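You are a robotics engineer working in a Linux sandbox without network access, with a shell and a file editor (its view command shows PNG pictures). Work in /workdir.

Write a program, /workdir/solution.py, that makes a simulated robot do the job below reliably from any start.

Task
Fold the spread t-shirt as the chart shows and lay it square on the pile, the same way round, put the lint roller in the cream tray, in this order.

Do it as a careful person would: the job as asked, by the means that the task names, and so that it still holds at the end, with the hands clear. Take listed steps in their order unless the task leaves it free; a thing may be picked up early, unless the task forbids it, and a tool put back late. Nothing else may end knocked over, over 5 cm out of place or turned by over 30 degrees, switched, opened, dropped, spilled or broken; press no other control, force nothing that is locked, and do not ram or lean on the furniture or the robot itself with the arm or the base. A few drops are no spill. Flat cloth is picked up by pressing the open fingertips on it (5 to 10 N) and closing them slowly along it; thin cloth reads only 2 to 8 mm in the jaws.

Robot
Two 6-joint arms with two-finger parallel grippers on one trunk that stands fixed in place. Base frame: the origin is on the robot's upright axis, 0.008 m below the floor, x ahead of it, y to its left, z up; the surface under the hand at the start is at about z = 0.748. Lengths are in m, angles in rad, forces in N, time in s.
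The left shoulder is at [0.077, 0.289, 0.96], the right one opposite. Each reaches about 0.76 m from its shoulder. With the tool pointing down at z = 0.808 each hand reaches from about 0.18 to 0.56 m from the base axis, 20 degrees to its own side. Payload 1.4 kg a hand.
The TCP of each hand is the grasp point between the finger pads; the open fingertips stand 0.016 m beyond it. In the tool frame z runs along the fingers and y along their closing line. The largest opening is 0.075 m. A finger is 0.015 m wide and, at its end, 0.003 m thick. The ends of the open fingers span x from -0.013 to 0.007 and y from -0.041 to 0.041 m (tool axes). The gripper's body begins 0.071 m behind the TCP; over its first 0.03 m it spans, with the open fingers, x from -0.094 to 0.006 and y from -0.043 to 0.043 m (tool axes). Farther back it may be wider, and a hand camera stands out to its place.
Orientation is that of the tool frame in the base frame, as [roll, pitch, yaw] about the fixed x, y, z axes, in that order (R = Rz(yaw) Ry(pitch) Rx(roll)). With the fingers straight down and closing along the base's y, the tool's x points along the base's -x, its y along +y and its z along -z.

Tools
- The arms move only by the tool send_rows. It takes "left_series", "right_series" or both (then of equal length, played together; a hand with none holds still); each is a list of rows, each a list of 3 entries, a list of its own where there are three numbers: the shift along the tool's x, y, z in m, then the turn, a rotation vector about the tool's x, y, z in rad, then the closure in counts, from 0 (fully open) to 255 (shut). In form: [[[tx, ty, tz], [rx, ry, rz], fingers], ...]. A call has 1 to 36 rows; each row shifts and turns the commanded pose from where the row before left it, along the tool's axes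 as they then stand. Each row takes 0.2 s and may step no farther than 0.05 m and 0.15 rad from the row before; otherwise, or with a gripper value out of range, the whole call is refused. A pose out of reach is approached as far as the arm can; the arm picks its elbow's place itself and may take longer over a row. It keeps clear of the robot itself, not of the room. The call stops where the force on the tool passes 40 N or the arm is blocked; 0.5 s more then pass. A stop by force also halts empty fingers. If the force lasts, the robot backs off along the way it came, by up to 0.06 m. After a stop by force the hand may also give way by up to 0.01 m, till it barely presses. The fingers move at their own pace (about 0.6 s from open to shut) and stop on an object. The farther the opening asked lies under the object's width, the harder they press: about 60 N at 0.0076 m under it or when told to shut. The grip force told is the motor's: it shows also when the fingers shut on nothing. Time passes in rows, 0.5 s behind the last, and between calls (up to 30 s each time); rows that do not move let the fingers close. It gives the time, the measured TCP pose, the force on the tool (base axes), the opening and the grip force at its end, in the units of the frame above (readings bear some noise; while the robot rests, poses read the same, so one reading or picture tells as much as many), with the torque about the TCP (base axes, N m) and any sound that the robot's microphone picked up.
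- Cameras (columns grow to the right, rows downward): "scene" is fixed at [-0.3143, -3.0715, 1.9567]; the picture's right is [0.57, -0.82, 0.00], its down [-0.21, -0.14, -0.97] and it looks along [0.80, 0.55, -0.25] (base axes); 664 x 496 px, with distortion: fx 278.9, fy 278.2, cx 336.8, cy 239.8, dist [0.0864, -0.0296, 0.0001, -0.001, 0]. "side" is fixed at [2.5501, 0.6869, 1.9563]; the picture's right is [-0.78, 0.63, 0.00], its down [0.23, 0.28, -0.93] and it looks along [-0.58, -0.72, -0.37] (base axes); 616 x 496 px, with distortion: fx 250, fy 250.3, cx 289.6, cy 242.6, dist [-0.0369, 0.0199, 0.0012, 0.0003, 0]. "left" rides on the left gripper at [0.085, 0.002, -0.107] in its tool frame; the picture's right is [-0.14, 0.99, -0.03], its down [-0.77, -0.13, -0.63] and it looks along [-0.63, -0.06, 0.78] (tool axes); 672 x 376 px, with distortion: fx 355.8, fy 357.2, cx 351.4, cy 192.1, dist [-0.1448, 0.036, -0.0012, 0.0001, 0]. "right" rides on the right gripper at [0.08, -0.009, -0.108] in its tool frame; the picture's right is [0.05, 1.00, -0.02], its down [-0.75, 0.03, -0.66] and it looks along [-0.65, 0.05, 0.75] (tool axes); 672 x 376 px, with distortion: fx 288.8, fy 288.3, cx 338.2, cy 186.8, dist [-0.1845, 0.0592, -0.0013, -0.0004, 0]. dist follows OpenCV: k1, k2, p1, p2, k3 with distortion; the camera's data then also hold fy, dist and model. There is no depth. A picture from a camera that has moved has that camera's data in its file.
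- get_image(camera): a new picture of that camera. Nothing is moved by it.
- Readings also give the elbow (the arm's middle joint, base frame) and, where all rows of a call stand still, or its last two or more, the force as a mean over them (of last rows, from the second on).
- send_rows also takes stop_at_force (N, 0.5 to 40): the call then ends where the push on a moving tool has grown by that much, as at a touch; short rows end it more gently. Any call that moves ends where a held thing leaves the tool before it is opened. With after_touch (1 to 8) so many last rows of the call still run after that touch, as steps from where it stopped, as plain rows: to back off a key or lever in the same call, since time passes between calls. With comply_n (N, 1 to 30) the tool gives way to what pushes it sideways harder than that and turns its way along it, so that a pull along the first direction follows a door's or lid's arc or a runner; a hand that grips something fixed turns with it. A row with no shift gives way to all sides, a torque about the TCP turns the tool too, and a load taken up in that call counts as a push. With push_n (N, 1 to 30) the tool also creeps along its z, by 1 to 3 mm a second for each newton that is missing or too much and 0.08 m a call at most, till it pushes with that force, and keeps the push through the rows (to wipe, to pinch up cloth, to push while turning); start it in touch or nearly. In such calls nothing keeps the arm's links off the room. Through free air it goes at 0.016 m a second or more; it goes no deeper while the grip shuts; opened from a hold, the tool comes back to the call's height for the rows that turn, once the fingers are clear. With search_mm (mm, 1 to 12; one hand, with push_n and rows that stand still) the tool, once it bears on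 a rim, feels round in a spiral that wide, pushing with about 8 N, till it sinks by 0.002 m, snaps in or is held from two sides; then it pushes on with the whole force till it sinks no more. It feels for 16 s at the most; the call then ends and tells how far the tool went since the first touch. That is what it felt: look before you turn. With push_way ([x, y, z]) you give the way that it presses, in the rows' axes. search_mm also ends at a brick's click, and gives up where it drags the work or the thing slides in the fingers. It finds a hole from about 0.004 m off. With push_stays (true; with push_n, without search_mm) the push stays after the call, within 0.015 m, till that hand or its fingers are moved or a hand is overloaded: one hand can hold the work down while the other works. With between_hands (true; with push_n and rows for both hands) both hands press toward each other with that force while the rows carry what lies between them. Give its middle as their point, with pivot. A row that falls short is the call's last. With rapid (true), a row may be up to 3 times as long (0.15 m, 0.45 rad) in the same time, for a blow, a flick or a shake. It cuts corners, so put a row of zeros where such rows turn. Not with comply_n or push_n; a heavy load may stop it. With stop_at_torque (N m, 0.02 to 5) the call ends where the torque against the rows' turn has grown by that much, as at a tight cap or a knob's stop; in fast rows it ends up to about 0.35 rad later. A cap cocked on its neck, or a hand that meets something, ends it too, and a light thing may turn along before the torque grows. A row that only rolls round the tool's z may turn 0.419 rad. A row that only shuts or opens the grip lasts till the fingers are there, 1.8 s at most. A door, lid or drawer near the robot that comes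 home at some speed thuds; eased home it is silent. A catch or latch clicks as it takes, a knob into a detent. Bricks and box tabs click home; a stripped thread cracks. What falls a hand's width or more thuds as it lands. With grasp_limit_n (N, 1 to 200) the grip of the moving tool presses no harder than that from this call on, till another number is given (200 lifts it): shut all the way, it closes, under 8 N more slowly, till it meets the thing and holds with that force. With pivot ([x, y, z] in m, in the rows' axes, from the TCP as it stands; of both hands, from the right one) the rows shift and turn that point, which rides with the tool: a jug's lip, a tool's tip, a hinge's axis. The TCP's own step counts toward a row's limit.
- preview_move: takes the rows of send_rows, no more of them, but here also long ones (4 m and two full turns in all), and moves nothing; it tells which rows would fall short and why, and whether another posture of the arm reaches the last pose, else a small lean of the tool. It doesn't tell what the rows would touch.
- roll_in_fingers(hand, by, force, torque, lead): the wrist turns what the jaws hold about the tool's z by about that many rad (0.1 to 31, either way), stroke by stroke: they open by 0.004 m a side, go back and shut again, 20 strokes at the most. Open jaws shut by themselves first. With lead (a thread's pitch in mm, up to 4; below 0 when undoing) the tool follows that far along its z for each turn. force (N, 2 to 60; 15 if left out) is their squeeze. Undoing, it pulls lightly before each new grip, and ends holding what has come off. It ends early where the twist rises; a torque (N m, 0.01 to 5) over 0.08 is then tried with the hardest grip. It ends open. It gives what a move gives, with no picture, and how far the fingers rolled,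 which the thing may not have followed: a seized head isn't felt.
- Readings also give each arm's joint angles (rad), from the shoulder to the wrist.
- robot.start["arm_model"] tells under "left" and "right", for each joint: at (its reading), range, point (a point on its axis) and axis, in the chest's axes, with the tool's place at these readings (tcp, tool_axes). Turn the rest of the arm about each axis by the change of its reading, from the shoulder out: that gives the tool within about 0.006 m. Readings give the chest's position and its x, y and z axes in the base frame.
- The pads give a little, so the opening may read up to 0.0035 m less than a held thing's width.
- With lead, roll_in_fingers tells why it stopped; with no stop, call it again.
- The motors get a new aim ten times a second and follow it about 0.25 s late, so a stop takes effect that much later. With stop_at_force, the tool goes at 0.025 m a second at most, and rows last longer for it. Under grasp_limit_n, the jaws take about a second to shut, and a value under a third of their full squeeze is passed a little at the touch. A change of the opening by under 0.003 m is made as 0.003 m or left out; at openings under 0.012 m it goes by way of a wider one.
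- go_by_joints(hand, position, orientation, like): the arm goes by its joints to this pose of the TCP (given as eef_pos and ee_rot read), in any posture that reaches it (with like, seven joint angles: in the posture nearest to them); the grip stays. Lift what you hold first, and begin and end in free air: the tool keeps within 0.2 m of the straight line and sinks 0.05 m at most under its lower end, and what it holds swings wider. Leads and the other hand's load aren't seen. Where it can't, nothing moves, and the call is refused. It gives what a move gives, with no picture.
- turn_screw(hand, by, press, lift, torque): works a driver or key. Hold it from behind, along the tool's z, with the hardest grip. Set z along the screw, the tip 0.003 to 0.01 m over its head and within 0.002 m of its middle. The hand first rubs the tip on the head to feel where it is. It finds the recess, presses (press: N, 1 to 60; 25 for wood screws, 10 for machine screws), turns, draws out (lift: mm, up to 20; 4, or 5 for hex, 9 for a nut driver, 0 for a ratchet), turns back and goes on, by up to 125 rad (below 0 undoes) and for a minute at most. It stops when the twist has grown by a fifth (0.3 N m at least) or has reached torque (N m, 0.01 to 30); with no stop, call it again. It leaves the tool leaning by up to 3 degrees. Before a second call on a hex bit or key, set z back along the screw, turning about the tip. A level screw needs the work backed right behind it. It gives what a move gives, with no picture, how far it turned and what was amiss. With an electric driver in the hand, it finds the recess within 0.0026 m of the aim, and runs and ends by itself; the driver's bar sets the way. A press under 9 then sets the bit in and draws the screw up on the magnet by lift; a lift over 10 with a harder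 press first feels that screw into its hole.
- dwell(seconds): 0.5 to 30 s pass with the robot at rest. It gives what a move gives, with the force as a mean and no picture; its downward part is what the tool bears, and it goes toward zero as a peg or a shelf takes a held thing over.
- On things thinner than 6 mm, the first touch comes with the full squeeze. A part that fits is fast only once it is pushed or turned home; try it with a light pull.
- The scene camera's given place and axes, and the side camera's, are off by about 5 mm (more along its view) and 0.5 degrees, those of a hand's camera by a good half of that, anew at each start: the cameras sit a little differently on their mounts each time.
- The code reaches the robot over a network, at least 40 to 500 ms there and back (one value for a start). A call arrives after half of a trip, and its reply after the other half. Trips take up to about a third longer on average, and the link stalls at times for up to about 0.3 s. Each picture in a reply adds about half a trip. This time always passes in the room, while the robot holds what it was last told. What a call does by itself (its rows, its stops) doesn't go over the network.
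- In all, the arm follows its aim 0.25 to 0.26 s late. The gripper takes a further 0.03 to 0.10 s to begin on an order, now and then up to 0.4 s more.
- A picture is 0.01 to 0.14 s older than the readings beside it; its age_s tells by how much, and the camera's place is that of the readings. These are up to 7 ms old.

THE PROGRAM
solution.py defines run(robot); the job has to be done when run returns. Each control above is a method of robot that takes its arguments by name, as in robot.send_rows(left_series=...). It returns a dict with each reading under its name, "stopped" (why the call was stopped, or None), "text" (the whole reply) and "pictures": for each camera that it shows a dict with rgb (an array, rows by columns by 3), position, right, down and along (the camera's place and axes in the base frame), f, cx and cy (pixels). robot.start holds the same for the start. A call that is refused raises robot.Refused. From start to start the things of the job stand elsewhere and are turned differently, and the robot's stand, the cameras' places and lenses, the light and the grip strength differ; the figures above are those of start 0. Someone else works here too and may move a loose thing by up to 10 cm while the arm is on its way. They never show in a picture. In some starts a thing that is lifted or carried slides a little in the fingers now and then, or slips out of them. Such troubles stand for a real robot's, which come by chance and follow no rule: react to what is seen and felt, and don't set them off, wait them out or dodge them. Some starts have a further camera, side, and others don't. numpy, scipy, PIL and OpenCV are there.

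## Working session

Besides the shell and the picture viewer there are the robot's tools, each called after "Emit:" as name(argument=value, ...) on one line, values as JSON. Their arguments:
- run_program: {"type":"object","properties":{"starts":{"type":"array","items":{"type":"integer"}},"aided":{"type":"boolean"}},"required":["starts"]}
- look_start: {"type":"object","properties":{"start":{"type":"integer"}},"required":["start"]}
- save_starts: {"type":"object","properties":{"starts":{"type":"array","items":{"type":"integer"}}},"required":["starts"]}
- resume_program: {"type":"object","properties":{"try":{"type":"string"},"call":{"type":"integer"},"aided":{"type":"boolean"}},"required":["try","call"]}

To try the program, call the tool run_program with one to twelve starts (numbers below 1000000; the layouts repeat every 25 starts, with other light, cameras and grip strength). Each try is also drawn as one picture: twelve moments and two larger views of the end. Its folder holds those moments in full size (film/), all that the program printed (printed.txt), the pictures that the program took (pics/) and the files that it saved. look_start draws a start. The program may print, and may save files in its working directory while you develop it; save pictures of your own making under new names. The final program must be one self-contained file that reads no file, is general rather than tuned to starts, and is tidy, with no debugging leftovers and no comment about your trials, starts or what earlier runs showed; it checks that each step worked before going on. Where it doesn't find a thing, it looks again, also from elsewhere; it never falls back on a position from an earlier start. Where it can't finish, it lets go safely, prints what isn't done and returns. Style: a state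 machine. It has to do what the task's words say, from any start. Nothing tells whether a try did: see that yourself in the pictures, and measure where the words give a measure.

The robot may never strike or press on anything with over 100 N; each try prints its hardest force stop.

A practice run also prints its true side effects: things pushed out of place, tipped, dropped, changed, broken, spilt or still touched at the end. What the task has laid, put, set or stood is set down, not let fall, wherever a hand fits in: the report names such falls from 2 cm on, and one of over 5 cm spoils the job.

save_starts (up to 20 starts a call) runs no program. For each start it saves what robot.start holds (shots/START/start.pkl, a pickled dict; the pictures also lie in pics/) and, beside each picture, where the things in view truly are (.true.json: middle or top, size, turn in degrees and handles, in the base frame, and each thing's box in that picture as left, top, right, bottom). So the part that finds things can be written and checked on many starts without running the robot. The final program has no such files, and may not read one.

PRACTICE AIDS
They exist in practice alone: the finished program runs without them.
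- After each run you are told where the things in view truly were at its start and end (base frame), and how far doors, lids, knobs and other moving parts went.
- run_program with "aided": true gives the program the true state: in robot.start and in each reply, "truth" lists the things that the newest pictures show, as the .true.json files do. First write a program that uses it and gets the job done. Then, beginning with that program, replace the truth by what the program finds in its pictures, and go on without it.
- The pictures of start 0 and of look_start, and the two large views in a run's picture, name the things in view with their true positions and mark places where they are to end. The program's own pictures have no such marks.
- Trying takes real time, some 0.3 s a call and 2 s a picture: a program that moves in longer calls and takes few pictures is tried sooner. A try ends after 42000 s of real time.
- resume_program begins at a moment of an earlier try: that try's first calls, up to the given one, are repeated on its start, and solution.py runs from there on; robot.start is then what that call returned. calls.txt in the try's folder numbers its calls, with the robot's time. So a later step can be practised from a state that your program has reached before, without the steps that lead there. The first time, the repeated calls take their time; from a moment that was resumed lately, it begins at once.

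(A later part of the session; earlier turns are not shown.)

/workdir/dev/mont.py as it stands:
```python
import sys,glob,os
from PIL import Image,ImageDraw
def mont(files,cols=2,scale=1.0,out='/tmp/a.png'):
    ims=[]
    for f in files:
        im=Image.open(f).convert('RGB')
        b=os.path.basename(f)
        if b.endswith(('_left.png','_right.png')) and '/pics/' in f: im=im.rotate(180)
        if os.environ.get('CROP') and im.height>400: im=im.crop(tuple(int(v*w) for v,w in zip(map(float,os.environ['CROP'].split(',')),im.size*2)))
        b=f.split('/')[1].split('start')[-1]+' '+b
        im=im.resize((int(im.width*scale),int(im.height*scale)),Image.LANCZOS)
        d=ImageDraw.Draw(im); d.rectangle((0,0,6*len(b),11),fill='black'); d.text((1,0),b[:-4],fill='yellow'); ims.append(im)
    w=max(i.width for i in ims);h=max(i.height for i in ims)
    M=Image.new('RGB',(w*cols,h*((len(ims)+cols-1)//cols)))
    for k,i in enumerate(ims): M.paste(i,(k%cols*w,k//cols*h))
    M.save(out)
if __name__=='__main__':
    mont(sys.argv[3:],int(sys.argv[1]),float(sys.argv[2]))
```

View /tmp/a.png

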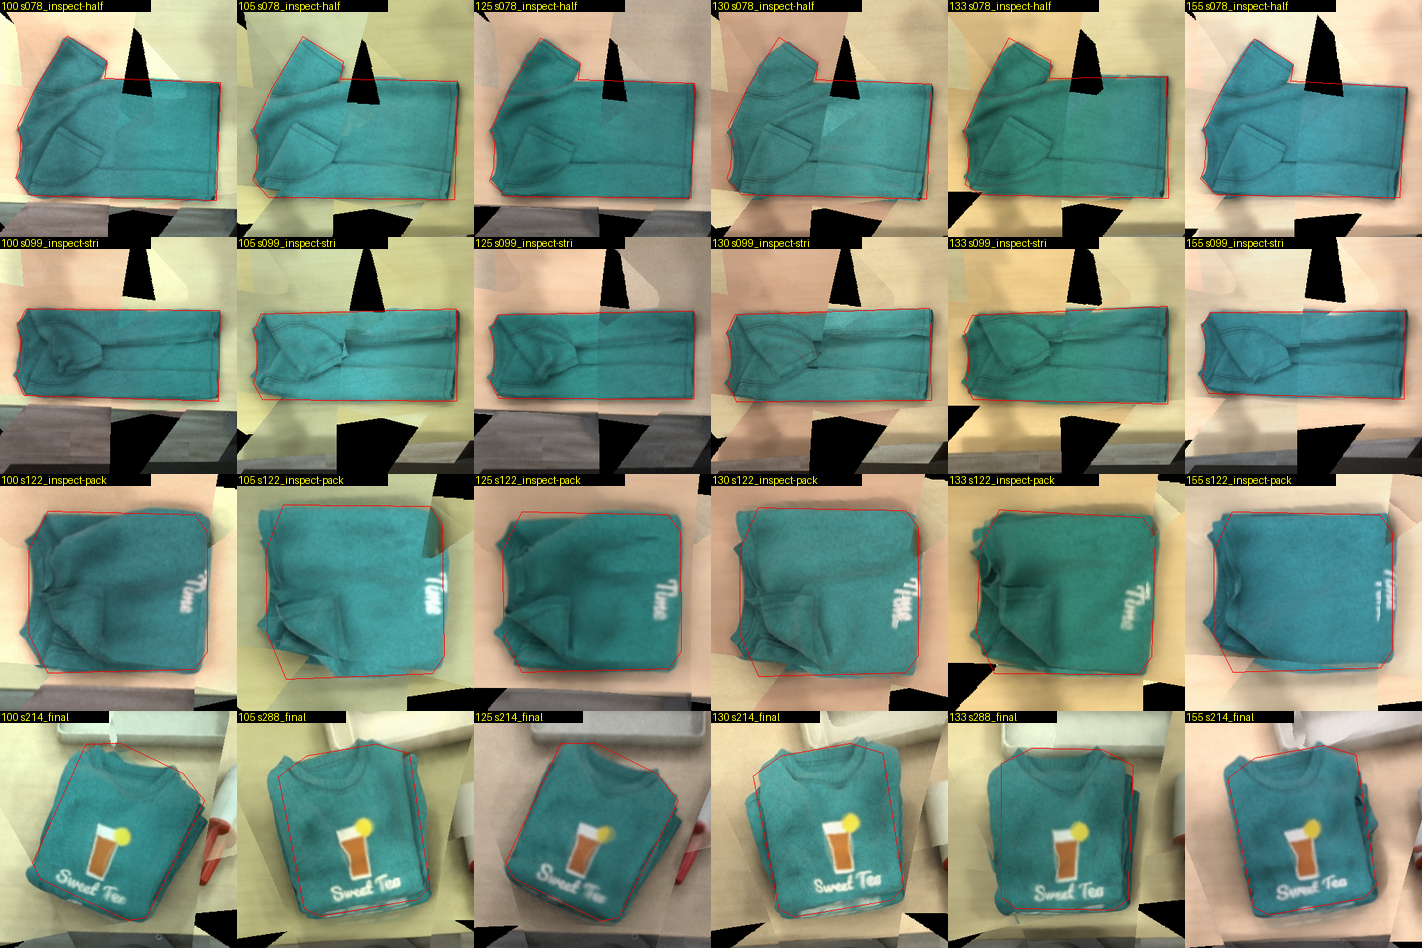

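```bash
cd /workdir; cat src/f_grip.py src/e_rig.py
```

```text
# ---------------------------------------------------------------- handling cloth

IN_SIGHT = (-0.1, 0.0, 0.235)   # the middle of what a hand's camera sees past the fingers, in the tool's axes
THINNEST = 0.0013       # the least opening at which the jaws have a safe hold of cloth
BOTH_LAYERS = 0.00255   # the least opening on a pleat of the shirt's front and back
HALF_SHUT = 0.031


def looking_at(rig, hand, target, heading):
    """A pose from which the hand's camera sees a point from as steeply above as the arm allows."""
    arm = rig.arms[hand]
    start = np.array([heading_of(target[:2] - arm.foot) * np.sign(arm.axes[0, 2]), 0.5, 1.5, 1.0, QUARTER, 0.0])
    joints = rig.solve({hand: Pose(target, heading, -0.2 * way(heading))}, {hand: start}, 0.02, point=IN_SIGHT)
    return Pose.of(*arm.tip_pose(joints[hand]), WIDEST)


def set_down(rig, poses):
    """Bring open fingertips over their places; give the poses that make up for where the soft arms rest."""
    rig.travel({hand: pose.but(0.04 * UP) for hand, pose in poses.items()}, rest=1)
    return {hand: pose.but(rig.lag(hand)) for hand, pose in poses.items()}


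def bear_down(rig, poses, force):
    rig.move({hand: [pose, pose.but(press=force)] for hand, pose in poses.items()}, speed=0.05, tolerance=0.01)


def grip(rig, hands, least, most=0.02, force=CLOTH_GRIP):
    """Shut the jaws; let go again unless each has caught something of the right thickness."""
    rig.shut(hands, force)
    for hand in hands:
        if not least <= rig.arms[hand].opening <= most:
            let_go(rig, hands, 0.06)
            raise Missed(f"the {hand} hand hasn't got a proper hold")


def pinch(rig, hand, pose):
    """Gather both layers of the flat shirt between the open fingertips, opening them wider if that fails."""
    for gap in (pose.gap, pose.gap + 0.008):
        with suppress(Missed):
            bear_down(rig, set_down(rig, {hand: pose.but(gap=gap)}), 10.0)
            return grip(rig, [hand], BOTH_LAYERS)
    bear_down(rig, set_down(rig, {hand: pose.but(gap=pose.gap + 0.016)}), 10.0)
    return grip(rig, [hand], THINNEST)


def take_edge(rig, poses, inward, step=0.0, least=THINNEST):
    """Scoop an edge up against the finger that stands on it at each pose's tip, `step` higher than the other one.

    Gives the poses in which the edge is held.
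    """
    def astride(hand, pose, gap):
        closing = left_of(way(pose.heading))
        closing *= np.sign(closing @ inward[hand])
        return pose.but(at_height(-closing * gap / 2, step / 2), gap=gap, lean=pose.lean + closing * step / gap)

    wide = {hand: astride(hand, pose, pose.gap) for hand, pose in poses.items()}
    down = set_down(rig, wide)
    bear_down(rig, down, 9.0)
    rig.move({hand: astride(hand, pose, HALF_SHUT).but(down[hand].tip - wide[hand].tip, press=9.0)
              for hand, pose in poses.items()}, jaws=0.05, tolerance=0.01)
    grip(rig, poses, least)
    return {hand: pose.but(tip=at_height(rig.tip(hand), pose.tip[2]), gap=0.0) for hand, pose in poses.items()}


def slide(rig, hands, start, goal):
    """Move what lies under these hands from one frame to another."""
    frames = [start.toward(goal, share) for share in np.linspace(0.1, 1, 10)]
    rig.move({hand: [rig.goal[hand].riding(start, frame) for frame in frames] for hand in hands},
             speed=0.11, tolerance=0.01)


def carry(rig, *legs, speed, turn_back=True):
    """Move held cloth along these routes, pausing after each. If it slips early on, take it back to where it lay."""
    done = []
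    for routes in legs:
        plan = rig.plan(routes, speed=speed, rest=1, tolerance=0.01)
        try:
            rig.send(plan)
        except Slip:
            away = [sum(norm(pose.tip - rig.tip(hand)) for hand, (pose, _) in step.items()) for step in plan]
            at = int(np.argmin(away))
            late = routes is legs[-1] and len(done) + at > len(plan) / 2
            rig.send((done + plan[:at + 1])[::-1] if turn_back and not late else plan[at:])
            return
        done += plan


def let_go(rig, hands, gap):
    """Open the jaws, draw the fingers back, and twist them out of any cloth that has caught on them."""
    opened = {hand: rig.goal[hand].but(gap=gap, press=0.0, level=0.0) for hand in hands}
    rig.move(opened, tolerance=0.03)
    back = {hand: pose.but(-0.035 * pose.R[:, 2]) for hand, pose in opened.items()}
    rig.move({hand: [pose.but(rise * UP, heading=pose.heading + twist)
                     for rise, twist in ((0.0, 0.0), (0.003, 0.28), (0.006, -0.28), (0.03, 0.0))]
              for hand, pose in back.items()}, speed=0.1, spin=0.75, tolerance=0.03)


def turning_over(held, end, rise):
    """Poses that swing a held edge over to its end pose like a page."""
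    return [held.toward(end, share).but(tip=held.toward(end, (1 - np.cos(np.pi * share)) / 2).tip
                                        + (rise * np.sin(np.pi * share) + 0.008 * (1 - share)) * UP)
            for share in np.linspace(0, 1, 11)]


def abreast(frame, width, z, lean=0.0, gap=0.0):
    """Both hands' poses on either side of a frame, as they hold the corners of an edge of that width."""
    return {hand: Pose(at_height(frame.at(0.0, side * (width / 2 - 0.028)), z), frame.heading - QUARTER,
                       lean * frame.ahead - side * 0.43 * frame.left, gap, level=float(gap > 0))
            for hand, side in SIDE.items()}


def by_hand(stages):
    """Each hand's route from a list of poses for both."""
    return {hand: [stage[hand] for stage in stages] for hand in stages[0]}


def beside(pile, roller):
    """The lint roller's frame, moved away from the pile till no part of it reaches over that."""
    while (np.abs(pile.of(roller.at(np.linspace(-0.09, 0.1, 9)))) < pile.sizes / 2 + 0.04).all(1).any():
        roller = Frame(roller.origin + 0.004 * unit(roller.origin - pile.origin), roller.heading)
    return roller


# ---------------------------------------------------------------- moving

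class Pose:
    """The fingertips' place, the hand's heading and lean, the opening, and the force to bear down with.

    Heading and lean give way where the arm needs it; with `level`, only so that both fingertips stay level.
    """

    def __init__(self, tip, heading, lean=(0.0, 0.0), gap=0.0, press=0.0, level=0.0):
        self.tip, self.heading, self.lean = np.array(tip, float), heading, np.array(lean, float)
        self.gap, self.press, self.level = gap, press, level

    @classmethod
    def of(cls, tip, R, gap):
        lean = np.arccos(np.clip(-R[2, 2], -1, 1)) * unit(R[:2, 2])
        roll = tool_axes(0.0, lean).T @ R
        return cls(tip, np.arctan2(roll[0, 1], roll[0, 0]), lean, gap)

    @property
    def R(self):
        return tool_axes(self.heading, self.lean)

    def but(self, shift=(0.0, 0.0, 0.0), **changes):
        return Pose(**{**vars(self), "tip": self.tip + shift, **changes})

    def above(self, z):
        return self.but(max(z - self.tip[2], 0.0) * UP, press=0.0, level=0.0)

    def toward(self, goal, share):
        return Pose(**{name: value + share * (getattr(goal, name) - value) for name, value in vars(self).items()})

    def riding(self, frame, moved):
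        """This pose carried along as a frame moves."""
        turn = Frame((0, 0), moved.heading - frame.heading)
        return self.but(tip=at_height(moved.at(*frame.of(self.tip)), self.tip[2]),
                        heading=self.heading + turn.heading, lean=turn.at(*self.lean))


def viewpoint(tip, heading, lean=(0, 0), side=1.0):
    """An open hand's pose from degrees; side -1 mirrors it."""
    return Pose(np.multiply(tip, (1, side, 1)), side * np.radians(heading), np.radians(lean) * (1, side), WIDEST)


def closure(pose):
    return int(round(255 * np.clip(1 - pose.gap / WIDEST, 0, 1)))


FREE_AIR = 0.125    # the fingertips' least height over the table on their way
ARM_GAP = 0.032
READY = {hand: viewpoint((0.3, 0.32, 0.98), 0, side=side) for hand, side in SIDE.items()}


class Rig:
    """Both arms, driven by true fingertip poses."""

    def __init__(self, robot):
        self.robot = robot
        self.arms = {hand: Arm(robot.start, hand) for hand in HANDS}
        self.table = 0.0
        self.take_goals()

    def take_goals(self):
        """Take the present aims as the poses from which the next move starts."""
        self.goal = {hand: Pose.of(*arm.tip_pose(arm.aim_joints), arm.gap) for hand, arm in self.arms.items()}

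    def tip(self, hand):
        arm = self.arms[hand]
        return arm.tip_pose(arm.joints)[0]

    def lag(self, hand):
        """How far the fingertips rest short of their aim, on the level."""
        arm = self.arms[hand]
        return at_height(np.clip(arm.tip_pose(arm.aim_joints)[0] - self.tip(hand), -0.01, 0.01), 0.0)

    def look(self, poses):
        """A picture from each of these hands' poses."""
        self.travel(poses, rest=2)
        return [self.picture(hand) for hand in poses]

    def picture(self, hand):
        return View(self.robot.get_image(camera=hand)["pictures"][hand], self.arms[hand], self.arms[OTHER[hand]])

    def move(self, routes, **pace):
        self.send(self.plan(routes, **pace))

    def travel(self, poses, speed=0.25, rest=0):
        """Go through free air, by the first way on which the arms keep clear."""
        rise = {hand: self.goal[hand].above(self.table + FREE_AIR) for hand in poses}
        over = {hand: pose.above(self.table + FREE_AIR) for hand, pose in poses.items()}
        aside = {hand: READY[hand].but(gap=pose.gap) for hand, pose in poses.items()}
        detours = [[]] + [[{**rise, hand: over[hand]}] for hand in poses] + [[aside]]
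        detours += [[aside, {**aside, hand: over[hand]}] for hand in poses]
        self.send(first_that_works(
            lambda detour: self.plan({hand: [stage[hand] for stage in [rise, *detour, over, poses]] for hand in poses},
                                     speed=speed, spin=1.2, rest=rest, tolerance=0.02), detours))

    def plan(self, routes, speed=0.15, spin=0.6, jaws=0.12, rest=0, tolerance=0.006):
        """Poses and motor angles, row by row, through each hand's list of poses with the hands in step."""
        routes = {hand: [route] if isinstance(route, Pose) else route for hand, route in routes.items()}
        steps = [{hand: self.goal[hand] for hand in routes}]
        for k in range(max(map(len, routes.values()))):
            legs = {hand: (steps[-1][hand], route[min(k, len(route) - 1)]) for hand, route in routes.items()}
            seconds = max(max(norm(b.tip - a.tip) / speed, abs(b.gap - a.gap) / jaws, abs(b.press - a.press) / 15,
                              norm([b.heading - a.heading, *(b.lean - a.lean)]) / spin) for a, b in legs.values())
            count = int(np.ceil(seconds / ROW_TIME - 1e-3))
            steps += [{hand: a.toward(b, (i + 1) / count) for hand, (a, b) in legs.items()} for i in range(count)]
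        for margin in (0.0, 0.01, 0.02, 0.035):
            joints, plan = {hand: arm.aim_joints for hand, arm in self.arms.items()}, []
            for step in steps[1:]:
                joints = self.solve(step, joints, tolerance + margin, margin)
                plan.append({hand: (pose, joints[hand]) for hand, pose in step.items()})
            if not plan or self.allowed(plan):
                break
        return plan + plan[-1:] * rest

    def allowed(self, plan):
        """Whether the robot's own guard lets the arms come as near to its body and each other as a plan has it."""
        series = {}
        for hand in plan[0]:
            arm, fingers = self.arms[hand], closure(plan[-1][hand][0])
            aims = [arm.aim] + [arm.chain(step[hand][1])[:2] for step in plan[::-1 - len(plan) // 36][::-1]]
            series[hand + "_series"] = [[(R0.T @ (p - p0)).tolist(), rotvec(R0.T @ R).tolist(), fingers]
                                        for (p0, R0), (p, R) in zip(aims, aims[1:])]
        return "would meet" not in self.robot.preview_move(**series)["text"]

    def solve(self, poses, joints, tolerance, margin=0.0, point=(0.0, 0.0, TIP)):
        """Motor angles near these for the poses, with the arms clear of the trunk, the table and each other."""
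        bodies = {hand: Body(self.arms[hand], q) for hand, q in joints.items()}
        low, high = np.hstack([(self.arms[hand].low, self.arms[hand].high) for hand in poses])
        q, pace, last = np.hstack([joints[hand] for hand in poses]), 1.0, 0.0
        for _ in range(60):
            terms = [({hand: slopes}, misses) for hand, pose in poses.items() for slopes, misses in
                     [*bodies[hand].wishes(pose, point), *bodies[hand].hindrances(self.table, margin)]]
            if len(bodies) == 2:
                left, right = bodies["left"], bodies["right"]
                i, j, depths, apart = left.overlaps(left.balls, Body.BEYOND_ELBOW, right.balls, right.balls,
                                                    Body.RADII + ARM_GAP + margin)
                terms.append(({"left": left.slopes(i, apart), "right": right.slopes(j, -apart)}, depths))
            J = np.block([[slopes.get(hand, np.zeros((len(misses), 6))) for hand in poses] for slopes, misses in terms])
            miss = np.hstack([misses for _, misses in terms])
            step = lsq_linear(100 * np.r_[J, 0.005 * np.eye(len(q))], 100 * np.r_[miss, np.zeros(len(q))],
                              (np.maximum(low - q, -0.2), np.minimum(high - q, 0.2)), method="bvls").x
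            pace = 0.6 * pace if np.sum(step * last) < 0 else min(1.0, 1.1 * pace)
            last = pace * step
            if np.abs(last).max() < 5e-4:
                break
            q = q + last
            bodies.update({hand: Body(self.arms[hand], part) for hand, part in zip(poses, q.reshape(-1, 6))})
        short = max(norm(poses[hand].tip - bodies[hand].p - bodies[hand].R @ point) for hand in poses)
        if short > tolerance or np.abs(miss).max() > 0.035:
            raise Unreachable(f"the arms can't get to {[np.round(pose.tip, 2).tolist() for pose in poses.values()]}")
        return {hand: body.q for hand, body in bodies.items()}

    def send(self, plan):
        """Play a plan. A step in which the robot's own guard holds an arm back a little is passed over."""
        while plan:
            rows, steps = [], []
            for k, step in enumerate(plan):
                rows += self.rows_to(step)
                steps += [k] * (len(rows) - len(steps))
                if len(rows) > 30:
                    break
            plan = plan[steps[self.call(rows) - 1] + 1:]

    def rows_to(self, step):
        """Aim at a step of a plan; give the rows that lead there."""
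        legs = {}
        for hand, (pose, joints) in step.items():
            arm = self.arms[hand]
            (p0, R0), arm.aim = arm.aim, arm.chain(arm.pressing(joints, pose.press))[:2]
            arm.aim_joints, arm.gap, self.goal[hand] = joints, pose.gap, pose
            legs[hand] = (R0, arm.aim[0] - p0, rotvec(R0.T @ arm.aim[1]), closure(pose))
        parts = 1 + int(max(max(norm(shift) / 0.049, norm(turn) / 0.148) for _, shift, turn, _ in legs.values()))
        return [{hand: [np.round((R0 @ rot(turn * i / parts)).T @ shift / parts, 7).tolist(),
                        np.round(turn / parts, 7).tolist(), fingers]
                 for hand, (R0, shift, turn, fingers) in legs.items()} for i in range(parts)]

    def shut(self, hands, force):
        """Close the jaws slowly till they hold with that force."""
        for hand in hands:
            self.arms[hand].gap, self.goal[hand] = 0.0, self.goal[hand].but(gap=0.0)
        self.call([{hand: [[0, 0, 0], [0, 0, 0], 255] for hand in hands}], grasp_limit_n=force)

    def call(self, rows, **options):
        """Send rows; give the number of those that were played."""
        hands = list(rows[0])
        reply = self.robot.send_rows(**{hand + "_series": [row[hand] for row in rows] for hand in hands}, **options)
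        for arm in self.arms.values():
            arm.read(reply)
        stop, held_back = reply["stopped"], re.search(r"out of reach.*?row (\d+).*?short by ([\d.]+) m", reply["text"])
        if not stop and not held_back:
            return len(rows)
        for hand in hands:
            if not stop:    # how far the aim was cut back isn't told, so it is set to where the hand stands
                with suppress(self.robot.Refused):
                    self.robot.go_by_joints(hand=hand, position=reply[hand + "_eef_pos"],
                                            orientation=reply[hand + "_ee_rot"], like=reply[hand + "_joint angles"])
            self.arms[hand].halt()
        self.take_goals()
        if stop or float(held_back[2]) > 0.035:
            raise (Slip if "left the tool" in str(stop) else Blocked)(stop or held_back[0])
        return int(held_back[1])
```

```bash
cd /workdir; for d in runs/033_* runs/035_* runs/040_*; do echo "${d#runs/} $(grep 'fit half' $d/log.txt | tail -1 | cut -d']' -f2-) | $(grep 'fit stri' $d/log.txt | head -1| cut -d']' -f2-) | $(grep near/far $d/log.txt | cut -c20-)"; done; sed -n 1,200p src/d_top.py
```

```text
033_start75  90 [0.096, 0.086] 0.98 |  89 [0.194, 0.186, 0.431] 1.0 |  [11, 9, -7, 4] centre [-15, -3] neck -11 top 25 mean 20 n3 | seen [-6, -5, -1, 11, 24] -5
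033_start78  88 [0.089, 0.094] 1.0 |  90 [0.19, 0.176, 0.434] 0.99 |  [5, 16, -2, -8] centre [-18, -4] neck 15 top 25 mean 20 n3 | seen [-7, -4, 1, 17, 20] 0
033_start80  89 [0.088, 0.068] 0.89 |  88 [0.197, 0.184, 0.426] 0.98 |  [10, 1, 6, 3] centre [-12, 1] neck -3 top 26 mean 18 n3 | seen [0, 0, 5, 13, 12] 0
033_start81  88 [0.086, 0.09] 0.99 |  90 [0.186, 0.166, 0.433] 1.0 |  [-7, 2, -4, -11] centre [-26, -1] neck 5 top 24 mean 19 n3 | seen [-12, -1, 10, 6, 24] -1
033_start82  88 [0.08, 0.095] 0.96 |  91 [0.178, 0.179, 0.438] 1.0 |  [-10, 15, 2, -9] centre [-32, 0] neck 11 top 29 mean 21 n3 | seen [-8, -1, -13, 8, 24] -3
033_start83  89 [0.073, 0.061] 0.67 |  | 
033_start84  87 [0.087, 0.093] 0.98 |  88 [0.188, 0.183, 0.434] 1.0 |  [-18, -10, 13, 7] centre [-32, 10] neck 8 top 18 mean 18 n3 | seen [-22, 9, 7, 3, 16] 1
033_start85  88 [0.079, 0.097] 1.0 |  89 [0.179, 0.171, 0.435] 1.0 |  [-1, 4, 8, 2] centre [-18, -7] neck 10 top 22 mean 19 n3 | seen [-6, -7, 6, 14, 24] -1
033_start86  89 [0.089, 0.088] 0.99 |  89 [0.189, 0.178, 0.429] 1.0 |  [-5, -2, 0, -8] centre [-20, 2] neck 10 top 24 mean 19 n3 | seen [-8, 1, 3, 14, 20] 3
033_start89  87 [0.082, 0.092] 0.99 |  90 [0.18, 0.17, 0.435] 1.0 |  [-3, 13, 1, -12] centre [-20, -5] neck 12 top 27 mean 19 n3 | seen [-8, -4, 11, 4, 20] -1
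033_start95  90 [0.09, 0.088] 0.97 |  91 [0.189, 0.176, 0.437] 1.0 |  [0, 4, 7, -9] centre [-20, 3] neck 8 top 25 mean 20 n3 | seen [-6, 2, 11, 3, 20] 3
033_start97  88 [0.083, 0.092] 1.0 |  88 [0.182, 0.177, 0.432] 1.0 |  [-1, -2, 6, -3] centre [-22, -1] neck 10 top 27 mean 20 n3 | seen [-10, -1, 7, 8, 24] 0
035_start100  88 [0.09, 0.094] 1.0 |  89 [0.191, 0.182, 0.43] 1.0 |  [0, -2, 7, 9] centre [-17, 4] neck 17 top 24 mean 19 n3 | seen [-8, 3, 0, 10, 24] 5
035_start105  89 [0.089, 0.093] 0.96 |  90 [0.195, 0.182, 0.434] 0.94 |  [12, 1, -6, 15] centre [-4, 8] neck 22 top 23 mean 17 n3 | seen [6, 3, 16, 22, 12] 0
035_start125  88 [0.083, 0.09] 0.99 |  90 [0.187, 0.178, 0.432] 1.0 |  [6, 6, 3, -4] centre [-12, -1] neck 11 top 25 mean 19 n3 | seen [-1, -1, 2, 5, 20] 2
035_start130  88 [0.084, 0.09] 0.96 |  91 [0.197, 0.187, 0.436] 0.99 |  [21, 17, -18, 2] centre [2, -2] neck 0 top 24 mean 18 n3 | seen [4, -2, 12, 23, 16] -2
035_start133  91 [0.095, 0.08] 0.98 |  91 [0.208, 0.179, 0.433] 0.99 |  [3, 9, 15, 13] centre [-11, 13] neck 1 top 19 mean 18 n3 | seen [1, 10, 9, 9, 16] 0
035_start155  87 [0.076, 0.091] 0.99 |  89 [0.187, 0.172, 0.433] 0.99 |  [10, 12, 12, 4] centre [-9, 2] neck 9 top 29 mean 19 n3 | seen [2, 0, 13, 7, 12] 0
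040_start150  98 [0.095, 0.031] 0.56 |  91 [0.205, 0.177, 0.416] 0.86 | 
040_start157  87 [0.08, 0.096] 1.0 |  90 [0.175, 0.166, 0.439] 0.99 | 
040_start158  91 [0.094, 0.072] 0.9 |  91 [0.205, 0.178, 0.433] 0.99 |  [3, -5, -13, 8] centre [-19, 5] neck -19 top 20 mean 15 n3 | seen [-5, 4, 12, 28, 12] -2
040_start159  90 [0.099, 0.09] 0.98 |  89 [0.196, 0.167, 0.433] 1.0 | 
040_start167  88 [0.084, 0.095] 1.0 |  90 [0.191, 0.166, 0.435] 0.98 |  [8, 25, 3, -12] centre [-15, -1] neck 15 top 22 mean 19 n3 | seen [1, 1, 9, 8, 16] 1
040_start168  89 [0.085, 0.09] 0.99 |  91 [0.188, 0.181, 0.432] 1.0 | 
040_start169  88 [0.08, 0.09] 0.99 |  90 [0.181, 0.18, 0.432] 1.0 | 
040_start172  87 [0.081, 0.087] 0.98 |  88 [0.183, 0.188, 0.434] 1.0 |  [-1, 18, -7, -3] centre [-22, -5] neck 2 top 23 mean 19 n3 | seen [-9, -4, 6, 12, 16] -1
040_start174  88 [0.087, 0.089] 0.99 |  89 [0.189, 0.186, 0.428] 1.0 |  [-1, -2, 2, 5] centre [-20, 1] neck 4 top 29 mean 19 n3 | seen [-7, 1, 8, 9, 20] 0
040_start180  89 [0.09, 0.082] 0.91 |  90 [0.196, 0.174, 0.424] 0.97 | 
# ---------------------------------------------------------------- finding cloth

def teal(view):
    """The pixels that show the shirts' cloth."""
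    red, green, blue = cv2.split(cv2.GaussianBlur(view.rgb.astype(np.float32), (0, 0), 0.8))
    return (green - red > 0.1 * (green + red) + 3) & (blue - red > 0.03 * (blue + red))


def cloth(view):
    """The pixels of the shirts with their prints."""
    plain = teal(view) & view.clear
    return ndimage.binary_fill_holes(cv2.morphologyEx(plain.astype(np.uint8), cv2.MORPH_CLOSE, disc(4)))


def folded(view):
    """The pixels of folded shirts, whose print may run over their edge."""
    plain = cv2.morphologyEx(view.painted(cloth).astype(np.uint8), cv2.MORPH_OPEN, disc(1))
    for contour in cv2.findContours(plain, cv2.RETR_EXTERNAL, cv2.CHAIN_APPROX_SIMPLE)[0]:
        cv2.fillConvexPoly(plain, cv2.convexHull(contour), 1)
    return plain


def motif(view):
    """The pixels of the orange glass that is printed on the shirts' chest."""
    red, green, blue = cv2.split(view.rgb.astype(np.float32))
    return (view.painted(folded) > 0) & (red > 1.2 * green) & (red > 1.6 * blue)


def scarlet(view):
    """The pixels of the lint roller's red handle."""
    red, green, blue = cv2.split(cv2.GaussianBlur(view.rgb.astype(np.float32), (0, 0), 0.8))
    plain = (red > 1.8 * green + 5) & (red > 1.55 * blue) & (view.painted(cloth) == 0)
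    return cv2.morphologyEx(plain.astype(np.uint8), cv2.MORPH_CLOSE, disc(3))


def ridge(view):
    """The pixels of thin bright lines, such as the tray's rim."""
    grey = np.log(cv2.GaussianBlur(view.rgb.min(2).astype(np.float32), (0, 0), 0.9) + 20)
    lettering = cv2.dilate(cv2.morphologyEx(grey, cv2.MORPH_BLACKHAT, disc(3)), disc(7)) > 0.3
    by_cloth = cv2.dilate(view.painted(cloth), disc(5)) > 0
    return (cv2.morphologyEx(grey, cv2.MORPH_TOPHAT, disc(4)) > 0.032) & ~lettering & ~by_cloth


def disc(radius):
    return cv2.getStructuringElement(cv2.MORPH_ELLIPSE, (2 * radius + 1, 2 * radius + 1))


# Half a t-shirt from hem corner to neck: distance from the hem and from the middle.
HEM_CORNER, ARMPIT, CUFF_END, SLEEVE_TIP, SHOULDER, NECK = PATTERN = np.array(
    [(0.0, 0.1665), (0.252, 0.1665), (0.248, 0.204), (0.336, 0.256), (0.402, 0.138), (0.437, 0.057)])
PACKET = (0.228, 0.19)
TRAY = (0.248, 0.087)
ROLLER = (0.18, 0.04)


def mirrored(half):
    """A counter-clockwise outline from its left half."""
    half = np.array(half)
    return np.r_[half * (1, -1), half[::-1]]


def shirt_outline(scale=1.0):
    """A flat t-shirt, in the frame of its hem's middle."""
    return scale * mirrored([*PATTERN, NECK - (0.008, 0.027)])


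def half_folded_outline(at_hem, at_collar):
    """The shirt with its left side folded in at these distances from its middle."""
    ahead, left = shirt_outline().T
    return np.c_[ahead, np.minimum(left, at_hem + (at_collar - at_hem) * ahead / NECK[0])]


def strip_outline(at_hem, at_collar, length):
    """The shirt with both sides folded in to these widths."""
    return mirrored([(0.0, at_hem / 2), (length - 0.018, at_collar / 2), (length, 0.055), (length - 0.008, 0.03)])


def packet_outline(length, width):
    """A folded shirt, about its middle."""
    return mirrored([(0.0, width / 2 - 0.025), (0.015, width / 2 - 0.004), (length - 0.022, width / 2),
                     (length, 0.05)]) - (length / 2, 0)


def handle_outline(scale=1.0):
    """The lint roller's handle, about the middle of the flange between it and the roll."""
    return scale * mirrored([(-0.084, 0.008), (-0.04, 0.0105), (-0.005, 0.009), (-0.004, 0.02), (0.004, 0.02)])


def tray_outline(length, width):
    """The tray's rim, about its middle."""
    return mirrored([(-length / 2, width / 2 - 0.007), (0.007 - length / 2, width / 2),
                     (length / 2 - 0.007, width / 2), (length / 2, width / 2 - 0.007)])


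class TopView:
    """Where pictures show something on one level around a point, as seen from above.

    `share` is the part of the pictures that has to agree; a high one cuts a thick thing's sides away.
    """
    STEP = 0.002
    REACHES = (0.035, 0.025, 0.018, 0.012)    # how far each round of a fit looks for edges

    def __init__(self, views, centre, reach, paint=cloth, share=0.5):
        size = (int(2 * reach / self.STEP) + 1,) * 2
        self.corner, self.z = np.asarray(centre[:2]) - reach, centre[2]
        self.grid = self.corner + self.STEP * np.indices(size).transpose(1, 2, 0)
        points = np.dstack([self.grid, np.full(size, centre[2])])
        votes, weights = np.zeros(size), np.zeros(size)
        for view in views:
            values, visible = view.sample(view.painted(paint), points)
            weight = visible * ((view.p[2] - centre[2]) / np.linalg.norm(points - view.p, axis=2)) ** 5
            votes += weight * values
            weights += weight
        self.seen = weights > 0.004
        self.votes = votes / np.maximum(weights, 1e-9)
        self.value = np.clip(0.5 + (self.votes - share) / (2 * min(share, 1 - share)), 0, 1)
        self.mask = self.seen & (self.value > 0.5)

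    def within(self, corners, margin):
        """The cells in or near a polygon."""
        cells = np.zeros(self.mask.shape, np.uint8)
        cv2.fillPoly(cells, [np.rint((corners - self.corner) / self.STEP).astype(np.int32)[:, ::-1].copy()], 1)
        return cv2.dilate(cells, disc(int(margin / self.STEP))) > 0

    def joined(self, corners):
        """The cells of all patches that reach into a polygon."""
        return ndimage.binary_propagation(self.mask & self.within(corners, 0.0), mask=self.mask)

    def surplus(self, corners, margin):
        """The area that sticks out of a polygon by more than a margin."""
        return (self.joined(corners) & ~self.within(corners, margin)).sum() * self.STEP ** 2

    def confirms(self, corners):
        """The share of a polygon's visible outline that has an edge close by."""
        inside = self.within(corners, 0.0)
        outline = inside & ~ndimage.binary_erosion(inside) & ndimage.binary_erosion(self.seen, disc(3))
        edge = self.mask & ndimage.binary_dilation(self.seen & ~self.mask)
        return (1 + ndimage.binary_dilation(edge, disc(5))[outline].sum()) / (1 + outline.sum())

    def read(self, image, points):
        cells = np.moveaxis((np.asarray(points) - self.corner) / self.STEP, -1, 0)
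        return ndimage.map_coordinates(image.astype(np.float32), cells, order=1)

    def edges(self, points, normals, reach):
        """How far along each outward normal the nearest edge lies; nan where there is none."""
        steps = np.arange(-reach, reach + 1e-9, 0.001)
        rays = points[:, None] + steps[:, None] * normals[:, None]
        inside, seen = self.read(self.value, rays) > 0.5, self.read(self.seen, rays) > 0.999
        crossing = inside[:, :-1] & ~inside[:, 1:] & seen[:, :-1] & seen[:, 1:]
        nearest = np.where(crossing, np.abs(steps[:-1]), np.inf).argmin(1)
        return np.where(crossing.any(1), steps[nearest] + 0.0005, np.nan)

    def edge_near(self, point, normal, reach=0.025):
        """A point moved along a normal onto the edge that is seen there."""
        points = point + np.linspace(-0.012, 0.012, 7)[:, None] * left_of(normal)
        offsets = self.edges(points, np.tile(normal, (7, 1)), reach)
        return point + normal * (np.nanmedian(offsets) if np.isfinite(offsets).sum() > 2 else 0.0)

    def search(self, outline, headings):
        """The frame in which an outline covers most of what is seen, with nothing around it."""
        grid, cell = self.grid[::3, ::3], 3 * self.STEP
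        pictures = [picture[::3, ::3].astype(np.float32) for picture in self.evidence()]
        half = int(np.linalg.norm(outline, axis=1).max() / cell) + 6
        found = []
        for heading in headings:
            inside = np.zeros((2 * half + 1, 2 * half + 1), np.uint8)
            corners = np.rint(Frame((0, 0), heading).at(*outline.T) / cell).astype(np.int32) + half
            cv2.fillPoly(inside, [corners[:, ::-1].copy()], 1)
            score = sum(cv2.filter2D(picture, -1, stencil, borderType=cv2.BORDER_CONSTANT)
                        for picture, stencil in zip(pictures, self.stencils(inside)))
            best = np.unravel_index(score.argmax(), score.shape)
            found.append((score[best], Frame(grid[best], heading)))
        return max(found, key=lambda f: f[0])[1]

    def evidence(self):
        return self.mask, self.seen & ~self.mask

    def stencils(self, inside):
        """What each kind of evidence counts for, in and around an outline."""
        return 2.0 * inside - cv2.dilate(inside, disc(4)), -1.0 * inside

    def fit(self, shape, sizes, frame, part=lambda ahead, left: True):
        """Draw a shape onto the edges near it. Gives its frame and sizes, and the share of it that fits."""
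        corners = shape(*sizes)
        lengths = np.linalg.norm(np.roll(corners, -1, 0) - corners, axis=1)
        starts = np.r_[0, lengths.cumsum()]
        spots = np.interp(np.arange(0.003, starts[-1], 0.006), starts, np.arange(len(starts)))
        side, along = spots.astype(int), spots[:, None] % 1

        def rim(values):
            corners = Frame(values[:2], values[2]).at(*shape(*values[3:]).T)
            run = (np.roll(corners, -1, 0) - corners)[side]
            return corners[side] + along * run, run[:, ::-1] * (1, -1) / (np.linalg.norm(run, axis=1)[:, None] + 1e-9)

        values = first = np.r_[frame.origin, frame.heading, sizes]
        wanted = part(*frame.of(rim(values)[0]).T) & np.ones(len(side), bool)
        for reach in self.REACHES:
            points, normals = rim(values)
            offsets = self.edges(points, normals, reach)
            met = np.isfinite(offsets) & wanted
```

```bash
cd /workdir; cat dev/build.sh; cat dev/harness.py 2>/dev/null | sed -n 1,140p; ls dev
```

```text
#!/bin/bash
cd /workdir; cat src/*.py dev/harness.py "$@" > solution.py; python3 -m py_compile solution.py; date

import pickle, os, time
LOG=open('log.txt','w')
def say(*a):
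    print(*[np.round(x,4).tolist() if isinstance(x,np.ndarray) else round(float(x),4) if isinstance(x,(float,np.floating)) else x for x in a],file=LOG,flush=True)
class Spy:
    def __init__(s,robot,n=0): s.r=robot; s.start=robot.start; s.n=n; s.Refused=robot.Refused; s.truth=robot.start.get('truth'); s.last=robot.start
    def __getattr__(s,k):
        if k.startswith('__'): raise AttributeError(k)
        def f(**a):
            r=getattr(s.r,k)(**a); s.n+=1
            if k=='preview_move': return r
            if r.get('truth'): s.truth=r['truth']
            if 't' in r:
                s.last=r
                x=[l for l in r['text'].split('\n') if not l.startswith(('t:','left_','right_','chest','head pan','left joints allow','right joints allow'))]
                if x: say('   !! call',s.n,x,{k:float(np.abs([w[:2] for w in v]).max()) for k,v in a.items() if k.endswith('series')})
            return r
        return f
def plain(o,memo):
    if isinstance(o,Spy): return None
    if isinstance(o,dict): return {k:plain(v,memo) for k,v in o.items()}
    if isinstance(o,(list,tuple)): return type(o)(plain(v,memo) for v in o)
    if hasattr(o,'__dict__') and type(o).__name__ in globals():
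        if id(o) not in memo:
            memo[id(o)]=d={'__cls':type(o).__name__}; d.update(plain({k:v for k,v in vars(o).items() if k!='paints'},memo))
        return memo[id(o)]
    return o
def unplain(o,memo):
    if isinstance(o,dict) and '__cls' in o:
        if id(o) not in memo:
            c=globals()[o['__cls']]; memo[id(o)]=x=c.__new__(c); x.__dict__.update({k:unplain(v,memo) for k,v in o.items() if k!='__cls'}); c is View and x.__dict__.update(paints={})
        return memo[id(o)]
    if isinstance(o,dict): return {k:unplain(v,memo) for k,v in o.items()}
    if isinstance(o,(list,tuple)): return type(o)(unplain(v,memo) for v in o)
    return o
def dump(name,o): pickle.dump(plain(o,{}),open(name+'.pkl','wb'))
def undump(path): return unplain(pickle.load(open(path,'rb')),{})
def resume(robot,path):
    d=undump('/workdir/runs/'+path+'.pkl'); robot=Spy(robot,d['n']); d['rig'].robot=robot; d['rig'].free_air=.88; d['rig'].take_goals() if not hasattr(d['rig'].goal['left'],'lean') else 0; [a.low.__setitem__(2,.5) for a in d['rig'].arms.values()]; return robot,d
def shirt_truth(t): return [o for o in t if o['name']=='teal t-shirt'][0]
def snap(robot,cam,name):
    from PIL import Image
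    im=robot.get_image(camera=cam)['pictures'][cam]['rgb']
    Image.fromarray(im[::-1,::-1] if cam in HANDS else im).save(f's{robot.n:03d}_{name}.png')
def run(robot):
    import traceback
    try: main(robot)
    except Exception as e: say('EXC',[(f.name,f.lineno) for f in traceback.extract_tb(e.__traceback__)][1:],repr(e))
def corners(robot):
    t=shirt_truth(robot.truth); return np.array(t['own_corners']+[t['neck']])[:,:2]
def save(robot,name,**k): dump(name,dict(n=robot.n,truth=robot.truth,**k)); say('saved',name,robot.n)
import re
START=int((re.findall(r'start(\d+)',os.getcwd()) or [0])[0])
def brief(robot):
    try: t=shirt_truth(robot.truth); say(t['own_corners'],t['neck'],t['lies_open'],t['top_z'])
    except Exception as e: say([ (t['name'],t) for t in robot.truth if 'shirt' in t['name'] and 'sign' not in t['name']][:1])

def mosaic(views,c,r,step):
    n=int(2*r/step); g=np.array(c[:2])-r+step*np.indices((n,n)).transpose(1,2,0); P=np.dstack([g,np.full((n,n),c[2])]); S=0;Wt=1e-12
    for v in views:
        im,ok=v.sample(v.rgb,P); w=(ok*((v.p[2]-c[2])/np.linalg.norm(P-v.p,axis=2))**24)[...,None]; S=S+w*im; Wt=Wt+w
    return (S/Wt).astype(np.uint8),g
def drawn(views,c,r,top=None,polys=(),marks=(),step=.002):
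    im,g=mosaic(views,c,r,step)
    px=lambda p:np.rint((np.array(p)[...,:2]-g[0,0])/step)[...,::-1].astype(np.int32).copy()
    if top is not None:
        m=(top.read(top.value*top.seen,g)>.5).astype(np.uint8); im[(m-cv2.erode(m,disc(1)))>0]=(0,0,255)
    for p in polys: cv2.polylines(im,[px(p)],True,(255,0,0),1)
    for p in marks: cv2.drawMarker(im,tuple(px(p).tolist()),(255,255,0),0,6)
    return im[::-1,::-1]
def keep(robot,name,im):
    from PIL import Image
    Image.fromarray(np.ascontiguousarray(im)).save(f's{robot.n:03d}_{name}.png')
def grips(rig,name,poses=None): say(name,[(h,rig.arms[h].opening,np.round(1e3*(rig.tip(h)-P.tip),1).tolist()) for h,P in (poses or rig.goal).items()])

def wrap_after(owner,name,after):
    get=(lambda:owner[name]) if isinstance(owner,dict) else (lambda:getattr(owner,name)); f=get()
    def g(*a,**k):
        r=f(*a,**k); after(r,*a,**k); return r
    owner.__setitem__(name,g) if isinstance(owner,dict) else setattr(owner,name,g)
STATE=['']
TOUCH=[]
def instrument(robot):
    def init(r,self,views,centre,reach,*a,**k): DEV[id(self)]=(views,centre,reach)
    DEV={}
    wrap_after(TopView,'__init__',init)
    def fit(r,self,shape,*a,**k):
        F,s,q=r; say(' fit',shape.__name__[:4],F.origin.round(3),round(np.degrees(F.heading)),s.round(3),round(q,2)); V,c,reach=DEV[id(self)]
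        P=F.at(*shape(*s).T); m=(P.min(0)+P.max(0))/2; rr=max(np.ptp(P,axis=0).max()/2+.035,.13)
        keep(robot,STATE[0]+'-'+shape.__name__[:4],drawn(V,at_height(m,c[2]),rr,None,[P],step=rr/170))
    wrap_after(TopView,'fit',fit)
    wrap_after(TopView,'surplus',lambda r,*a:r>1e-4 and say(' surplus',round(r*1e4)))
    shut0=Rig.shut
    def shut(self,hands,f):
        TOUCH.extend((STATE[0],h,self.arms[h].joints,self.arms[h].aim_joints,self.goal[h].tip) for h in hands); dump('touch',TOUCH); shut0(self,hands,f)
        say(' shut',*[f"{h[0]}{1e3*self.arms[h].opening:.1f}{np.round(1e3*(self.tip(h)-self.goal[h].tip)).astype(int).tolist()}" for h in hands])
    Rig.shut=shut
    wrap_after(Job,'look_at',lambda r,self,*a,**k:dump(f'v{robot.n:03d}_{STATE[0]}',dict(views=r,table=self.table,truth=robot.truth)))
    wrap_after(TopView,'confirms',lambda r,*a:say(' confirms',round(r,2)))
    wrap_after(globals(),'carry',lambda r,rig,*legs,**k:say(' end',*[f"{h[0]}{1e3*rig.arms[h].opening:.1f}{np.rint(1e3*(rig.tip(h)-rig.goal[h].tip)).astype(int).tolist()}" for h in legs[0]]))
    wrap_after(Rig,'allowed',lambda r,*a:r or say(' G'))
def drive(robot,job,state,until=None):
    while state and state!=until:
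        STATE[0]=state; job.visits[state]+=1; say(state,robot.n)
        if job.visits[state]>(8 if state=='inspect' else 3): raise Trouble('too often')
        if 'before' in globals(): before(state,job.visits[state])
        try: state=getattr(job,state)()
        except (Trouble,robot.Refused) as e:
            say(' RETRY',repr(e)); job.put_down(); state=FALLBACK[state]
        if STATE[0]=='survey': dump('survey',dict(views=job.overview,table=job.table,truth=robot.start.get('truth'),truth2=robot.truth))
        if state:
            o,job.overview=job.overview,None; dump(f'at{robot.n:03d}_'+state,dict(n=robot.n,job=job,rig=job.rig,truth=robot.truth)); job.overview=o
def verdict(truth,heading):
    t=shirt_truth(truth); P=sorted([o for o in truth if o['name']=='folded teal t-shirt'],key=lambda o:o['top_z'])
    F=Frame(P[-1]['centre'],heading); box=lambda o:(lambda c:np.r_[c.min(0),c.max(0)][[0,2,1,3]])(F.of(np.array(o['corners'])))
    mm=lambda v:np.rint(1e3*np.array(v)).astype(int).tolist()
    b=box(t); return f"near/far/right/left {mm(b-box(P[-1]))} centre {mm(F.of(t['centre']))} neck {mm(F.of(t['neck'])[1]-b[2:].mean())} top {mm(t['top_z']-P[-1]['top_z'])} mean {mm(t['centre'][2]-P[-1]['centre'][2])} n{len(P)}"
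all.sh
ba.py
ba2.py
build.sh
cam.py
e1.py
e10.py
e11.py
e12.py
e13.py
e14.py
e15.py
e16.py
e17.py
e18.py
e19.py
e2.py
e20.py
e21.py
e22.py
e23.py
e24.py
e3.py
e4.py
e4b.py
e5.py
e6.py
e7.py
e8.py
e9.py
ed.py
fake.py
fin.py
harness.py
kin.py
lib.py
logs.sh
mont.py
pk.py
release.py
sfm.py
show.sh
sim.py
sum.sh
t1.py
t10.py
t11.py
t12.py
t13.py
t14.py
t15.py
t16.py
t17.py
t18.py
t19.py
t2.py
t20.py
t21.py
t22.py
t23.py
t24.py
t25.py
t26.py
t27.py
t28.py
t29.py
t3.py
t30.py
t31.py
t32.py
t4.py
t5.py
t6.py
t7.py
t8.py
t9.py
two.py
```

```bash
cd /workdir; for d in runs/033_* runs/035_* runs/040_*; do echo "${d#runs/} $(sed -n '/^draw_in/,/^inspect/p' $d/log.txt | grep -E 'shut|end' | sed 's/\[[^]]*\]//g' | tr -d '\n') | $(grep 'fit half' $d/log.txt | head -1 | cut -d']' -f2-)"; done; python3 dev/mont.py 4 1 runs/040_start150/s078_inspect-half.png runs/040_start158/s078_inspect-half.png runs/040_start180/s078_inspect-half.png runs/040_start174/s078_inspect-half.png  runs/040_start150/s131_inspect-stri.png runs/040_start158/s099_inspect-stri.png runs/040_start180/s099_inspect-stri.png runs/040_start174/s099_inspect-stri.png
```

```text
033_start75  shut r2.9 shut l2.9 |  90 [0.096, 0.086] 0.98
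033_start78  shut r3.4 shut l3.1 |  88 [0.089, 0.094] 1.0
033_start80  shut r3.4 shut l2.8 |  89 [0.088, 0.068] 0.89
033_start81  shut r3.2 shut l2.9 |  88 [0.086, 0.09] 0.99
033_start82  shut r3.0 shut l3.3 |  88 [0.08, 0.095] 0.96
033_start83  shut r2.3 shut l3.2 |  88 [0.056, 0.064] 0.75
033_start84  shut r3.1 shut l3.2 |  87 [0.087, 0.093] 0.98
033_start85  shut r3.4 shut l3.1 |  88 [0.079, 0.097] 1.0
033_start86  shut r3.2 shut l3.2 |  89 [0.089, 0.088] 0.99
033_start89  shut r3.5 shut l3.2 |  87 [0.082, 0.092] 0.99
033_start95  shut r4.2 shut l3.3 |  90 [0.09, 0.088] 0.97
033_start97  shut r3.2 shut l3.0 |  88 [0.083, 0.092] 1.0
035_start100  shut r3.5 shut l3.7 |  88 [0.09, 0.094] 1.0
035_start105  shut r4.1 shut l3.3 |  89 [0.089, 0.093] 0.96
035_start125  shut r4.6 shut l3.5 |  88 [0.083, 0.09] 0.99
035_start130  shut r3.7 shut l2.7 |  88 [0.084, 0.09] 0.96
035_start133  shut r3.5 shut l3.5 |  91 [0.095, 0.08] 0.98
035_start155  shut r4.4 shut l3.7 |  87 [0.076, 0.091] 0.99
040_start150  shut r3.2 shut l3.2 end l3.2 r2.9 |  88 [0.073, 0.085] 0.77
040_start157  shut r2.9 shut l3.4 end l3.1 r2.9 |  87 [0.08, 0.096] 1.0
040_start158  shut r4.1 shut l3.6 end l3.2 r3.7 |  91 [0.094, 0.072] 0.9
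040_start159  shut r3.7 shut l3.4 end l3.2 r3.7 |  90 [0.099, 0.09] 0.98
040_start167  shut r3.4 shut l3.5 end l3.4 r3.2 |  88 [0.084, 0.095] 1.0
040_start168  shut r4.5 shut l3.9 end l3.6 r3.9 |  89 [0.085, 0.09] 0.99
040_start169  shut r4.5 shut l3.4 end l3.2 r4.1 |  88 [0.08, 0.09] 0.99
040_start172  shut r3.3 shut l2.6 end l2.6 r3.0 |  87 [0.081, 0.087] 0.98
040_start174  shut r3.2 shut l3.7 end l3.5 r2.9 |  88 [0.087, 0.089] 0.99
040_start180  shut r3.0 shut l3.3 end l3.3 r3.0 |  89 [0.09, 0.082] 0.91
```

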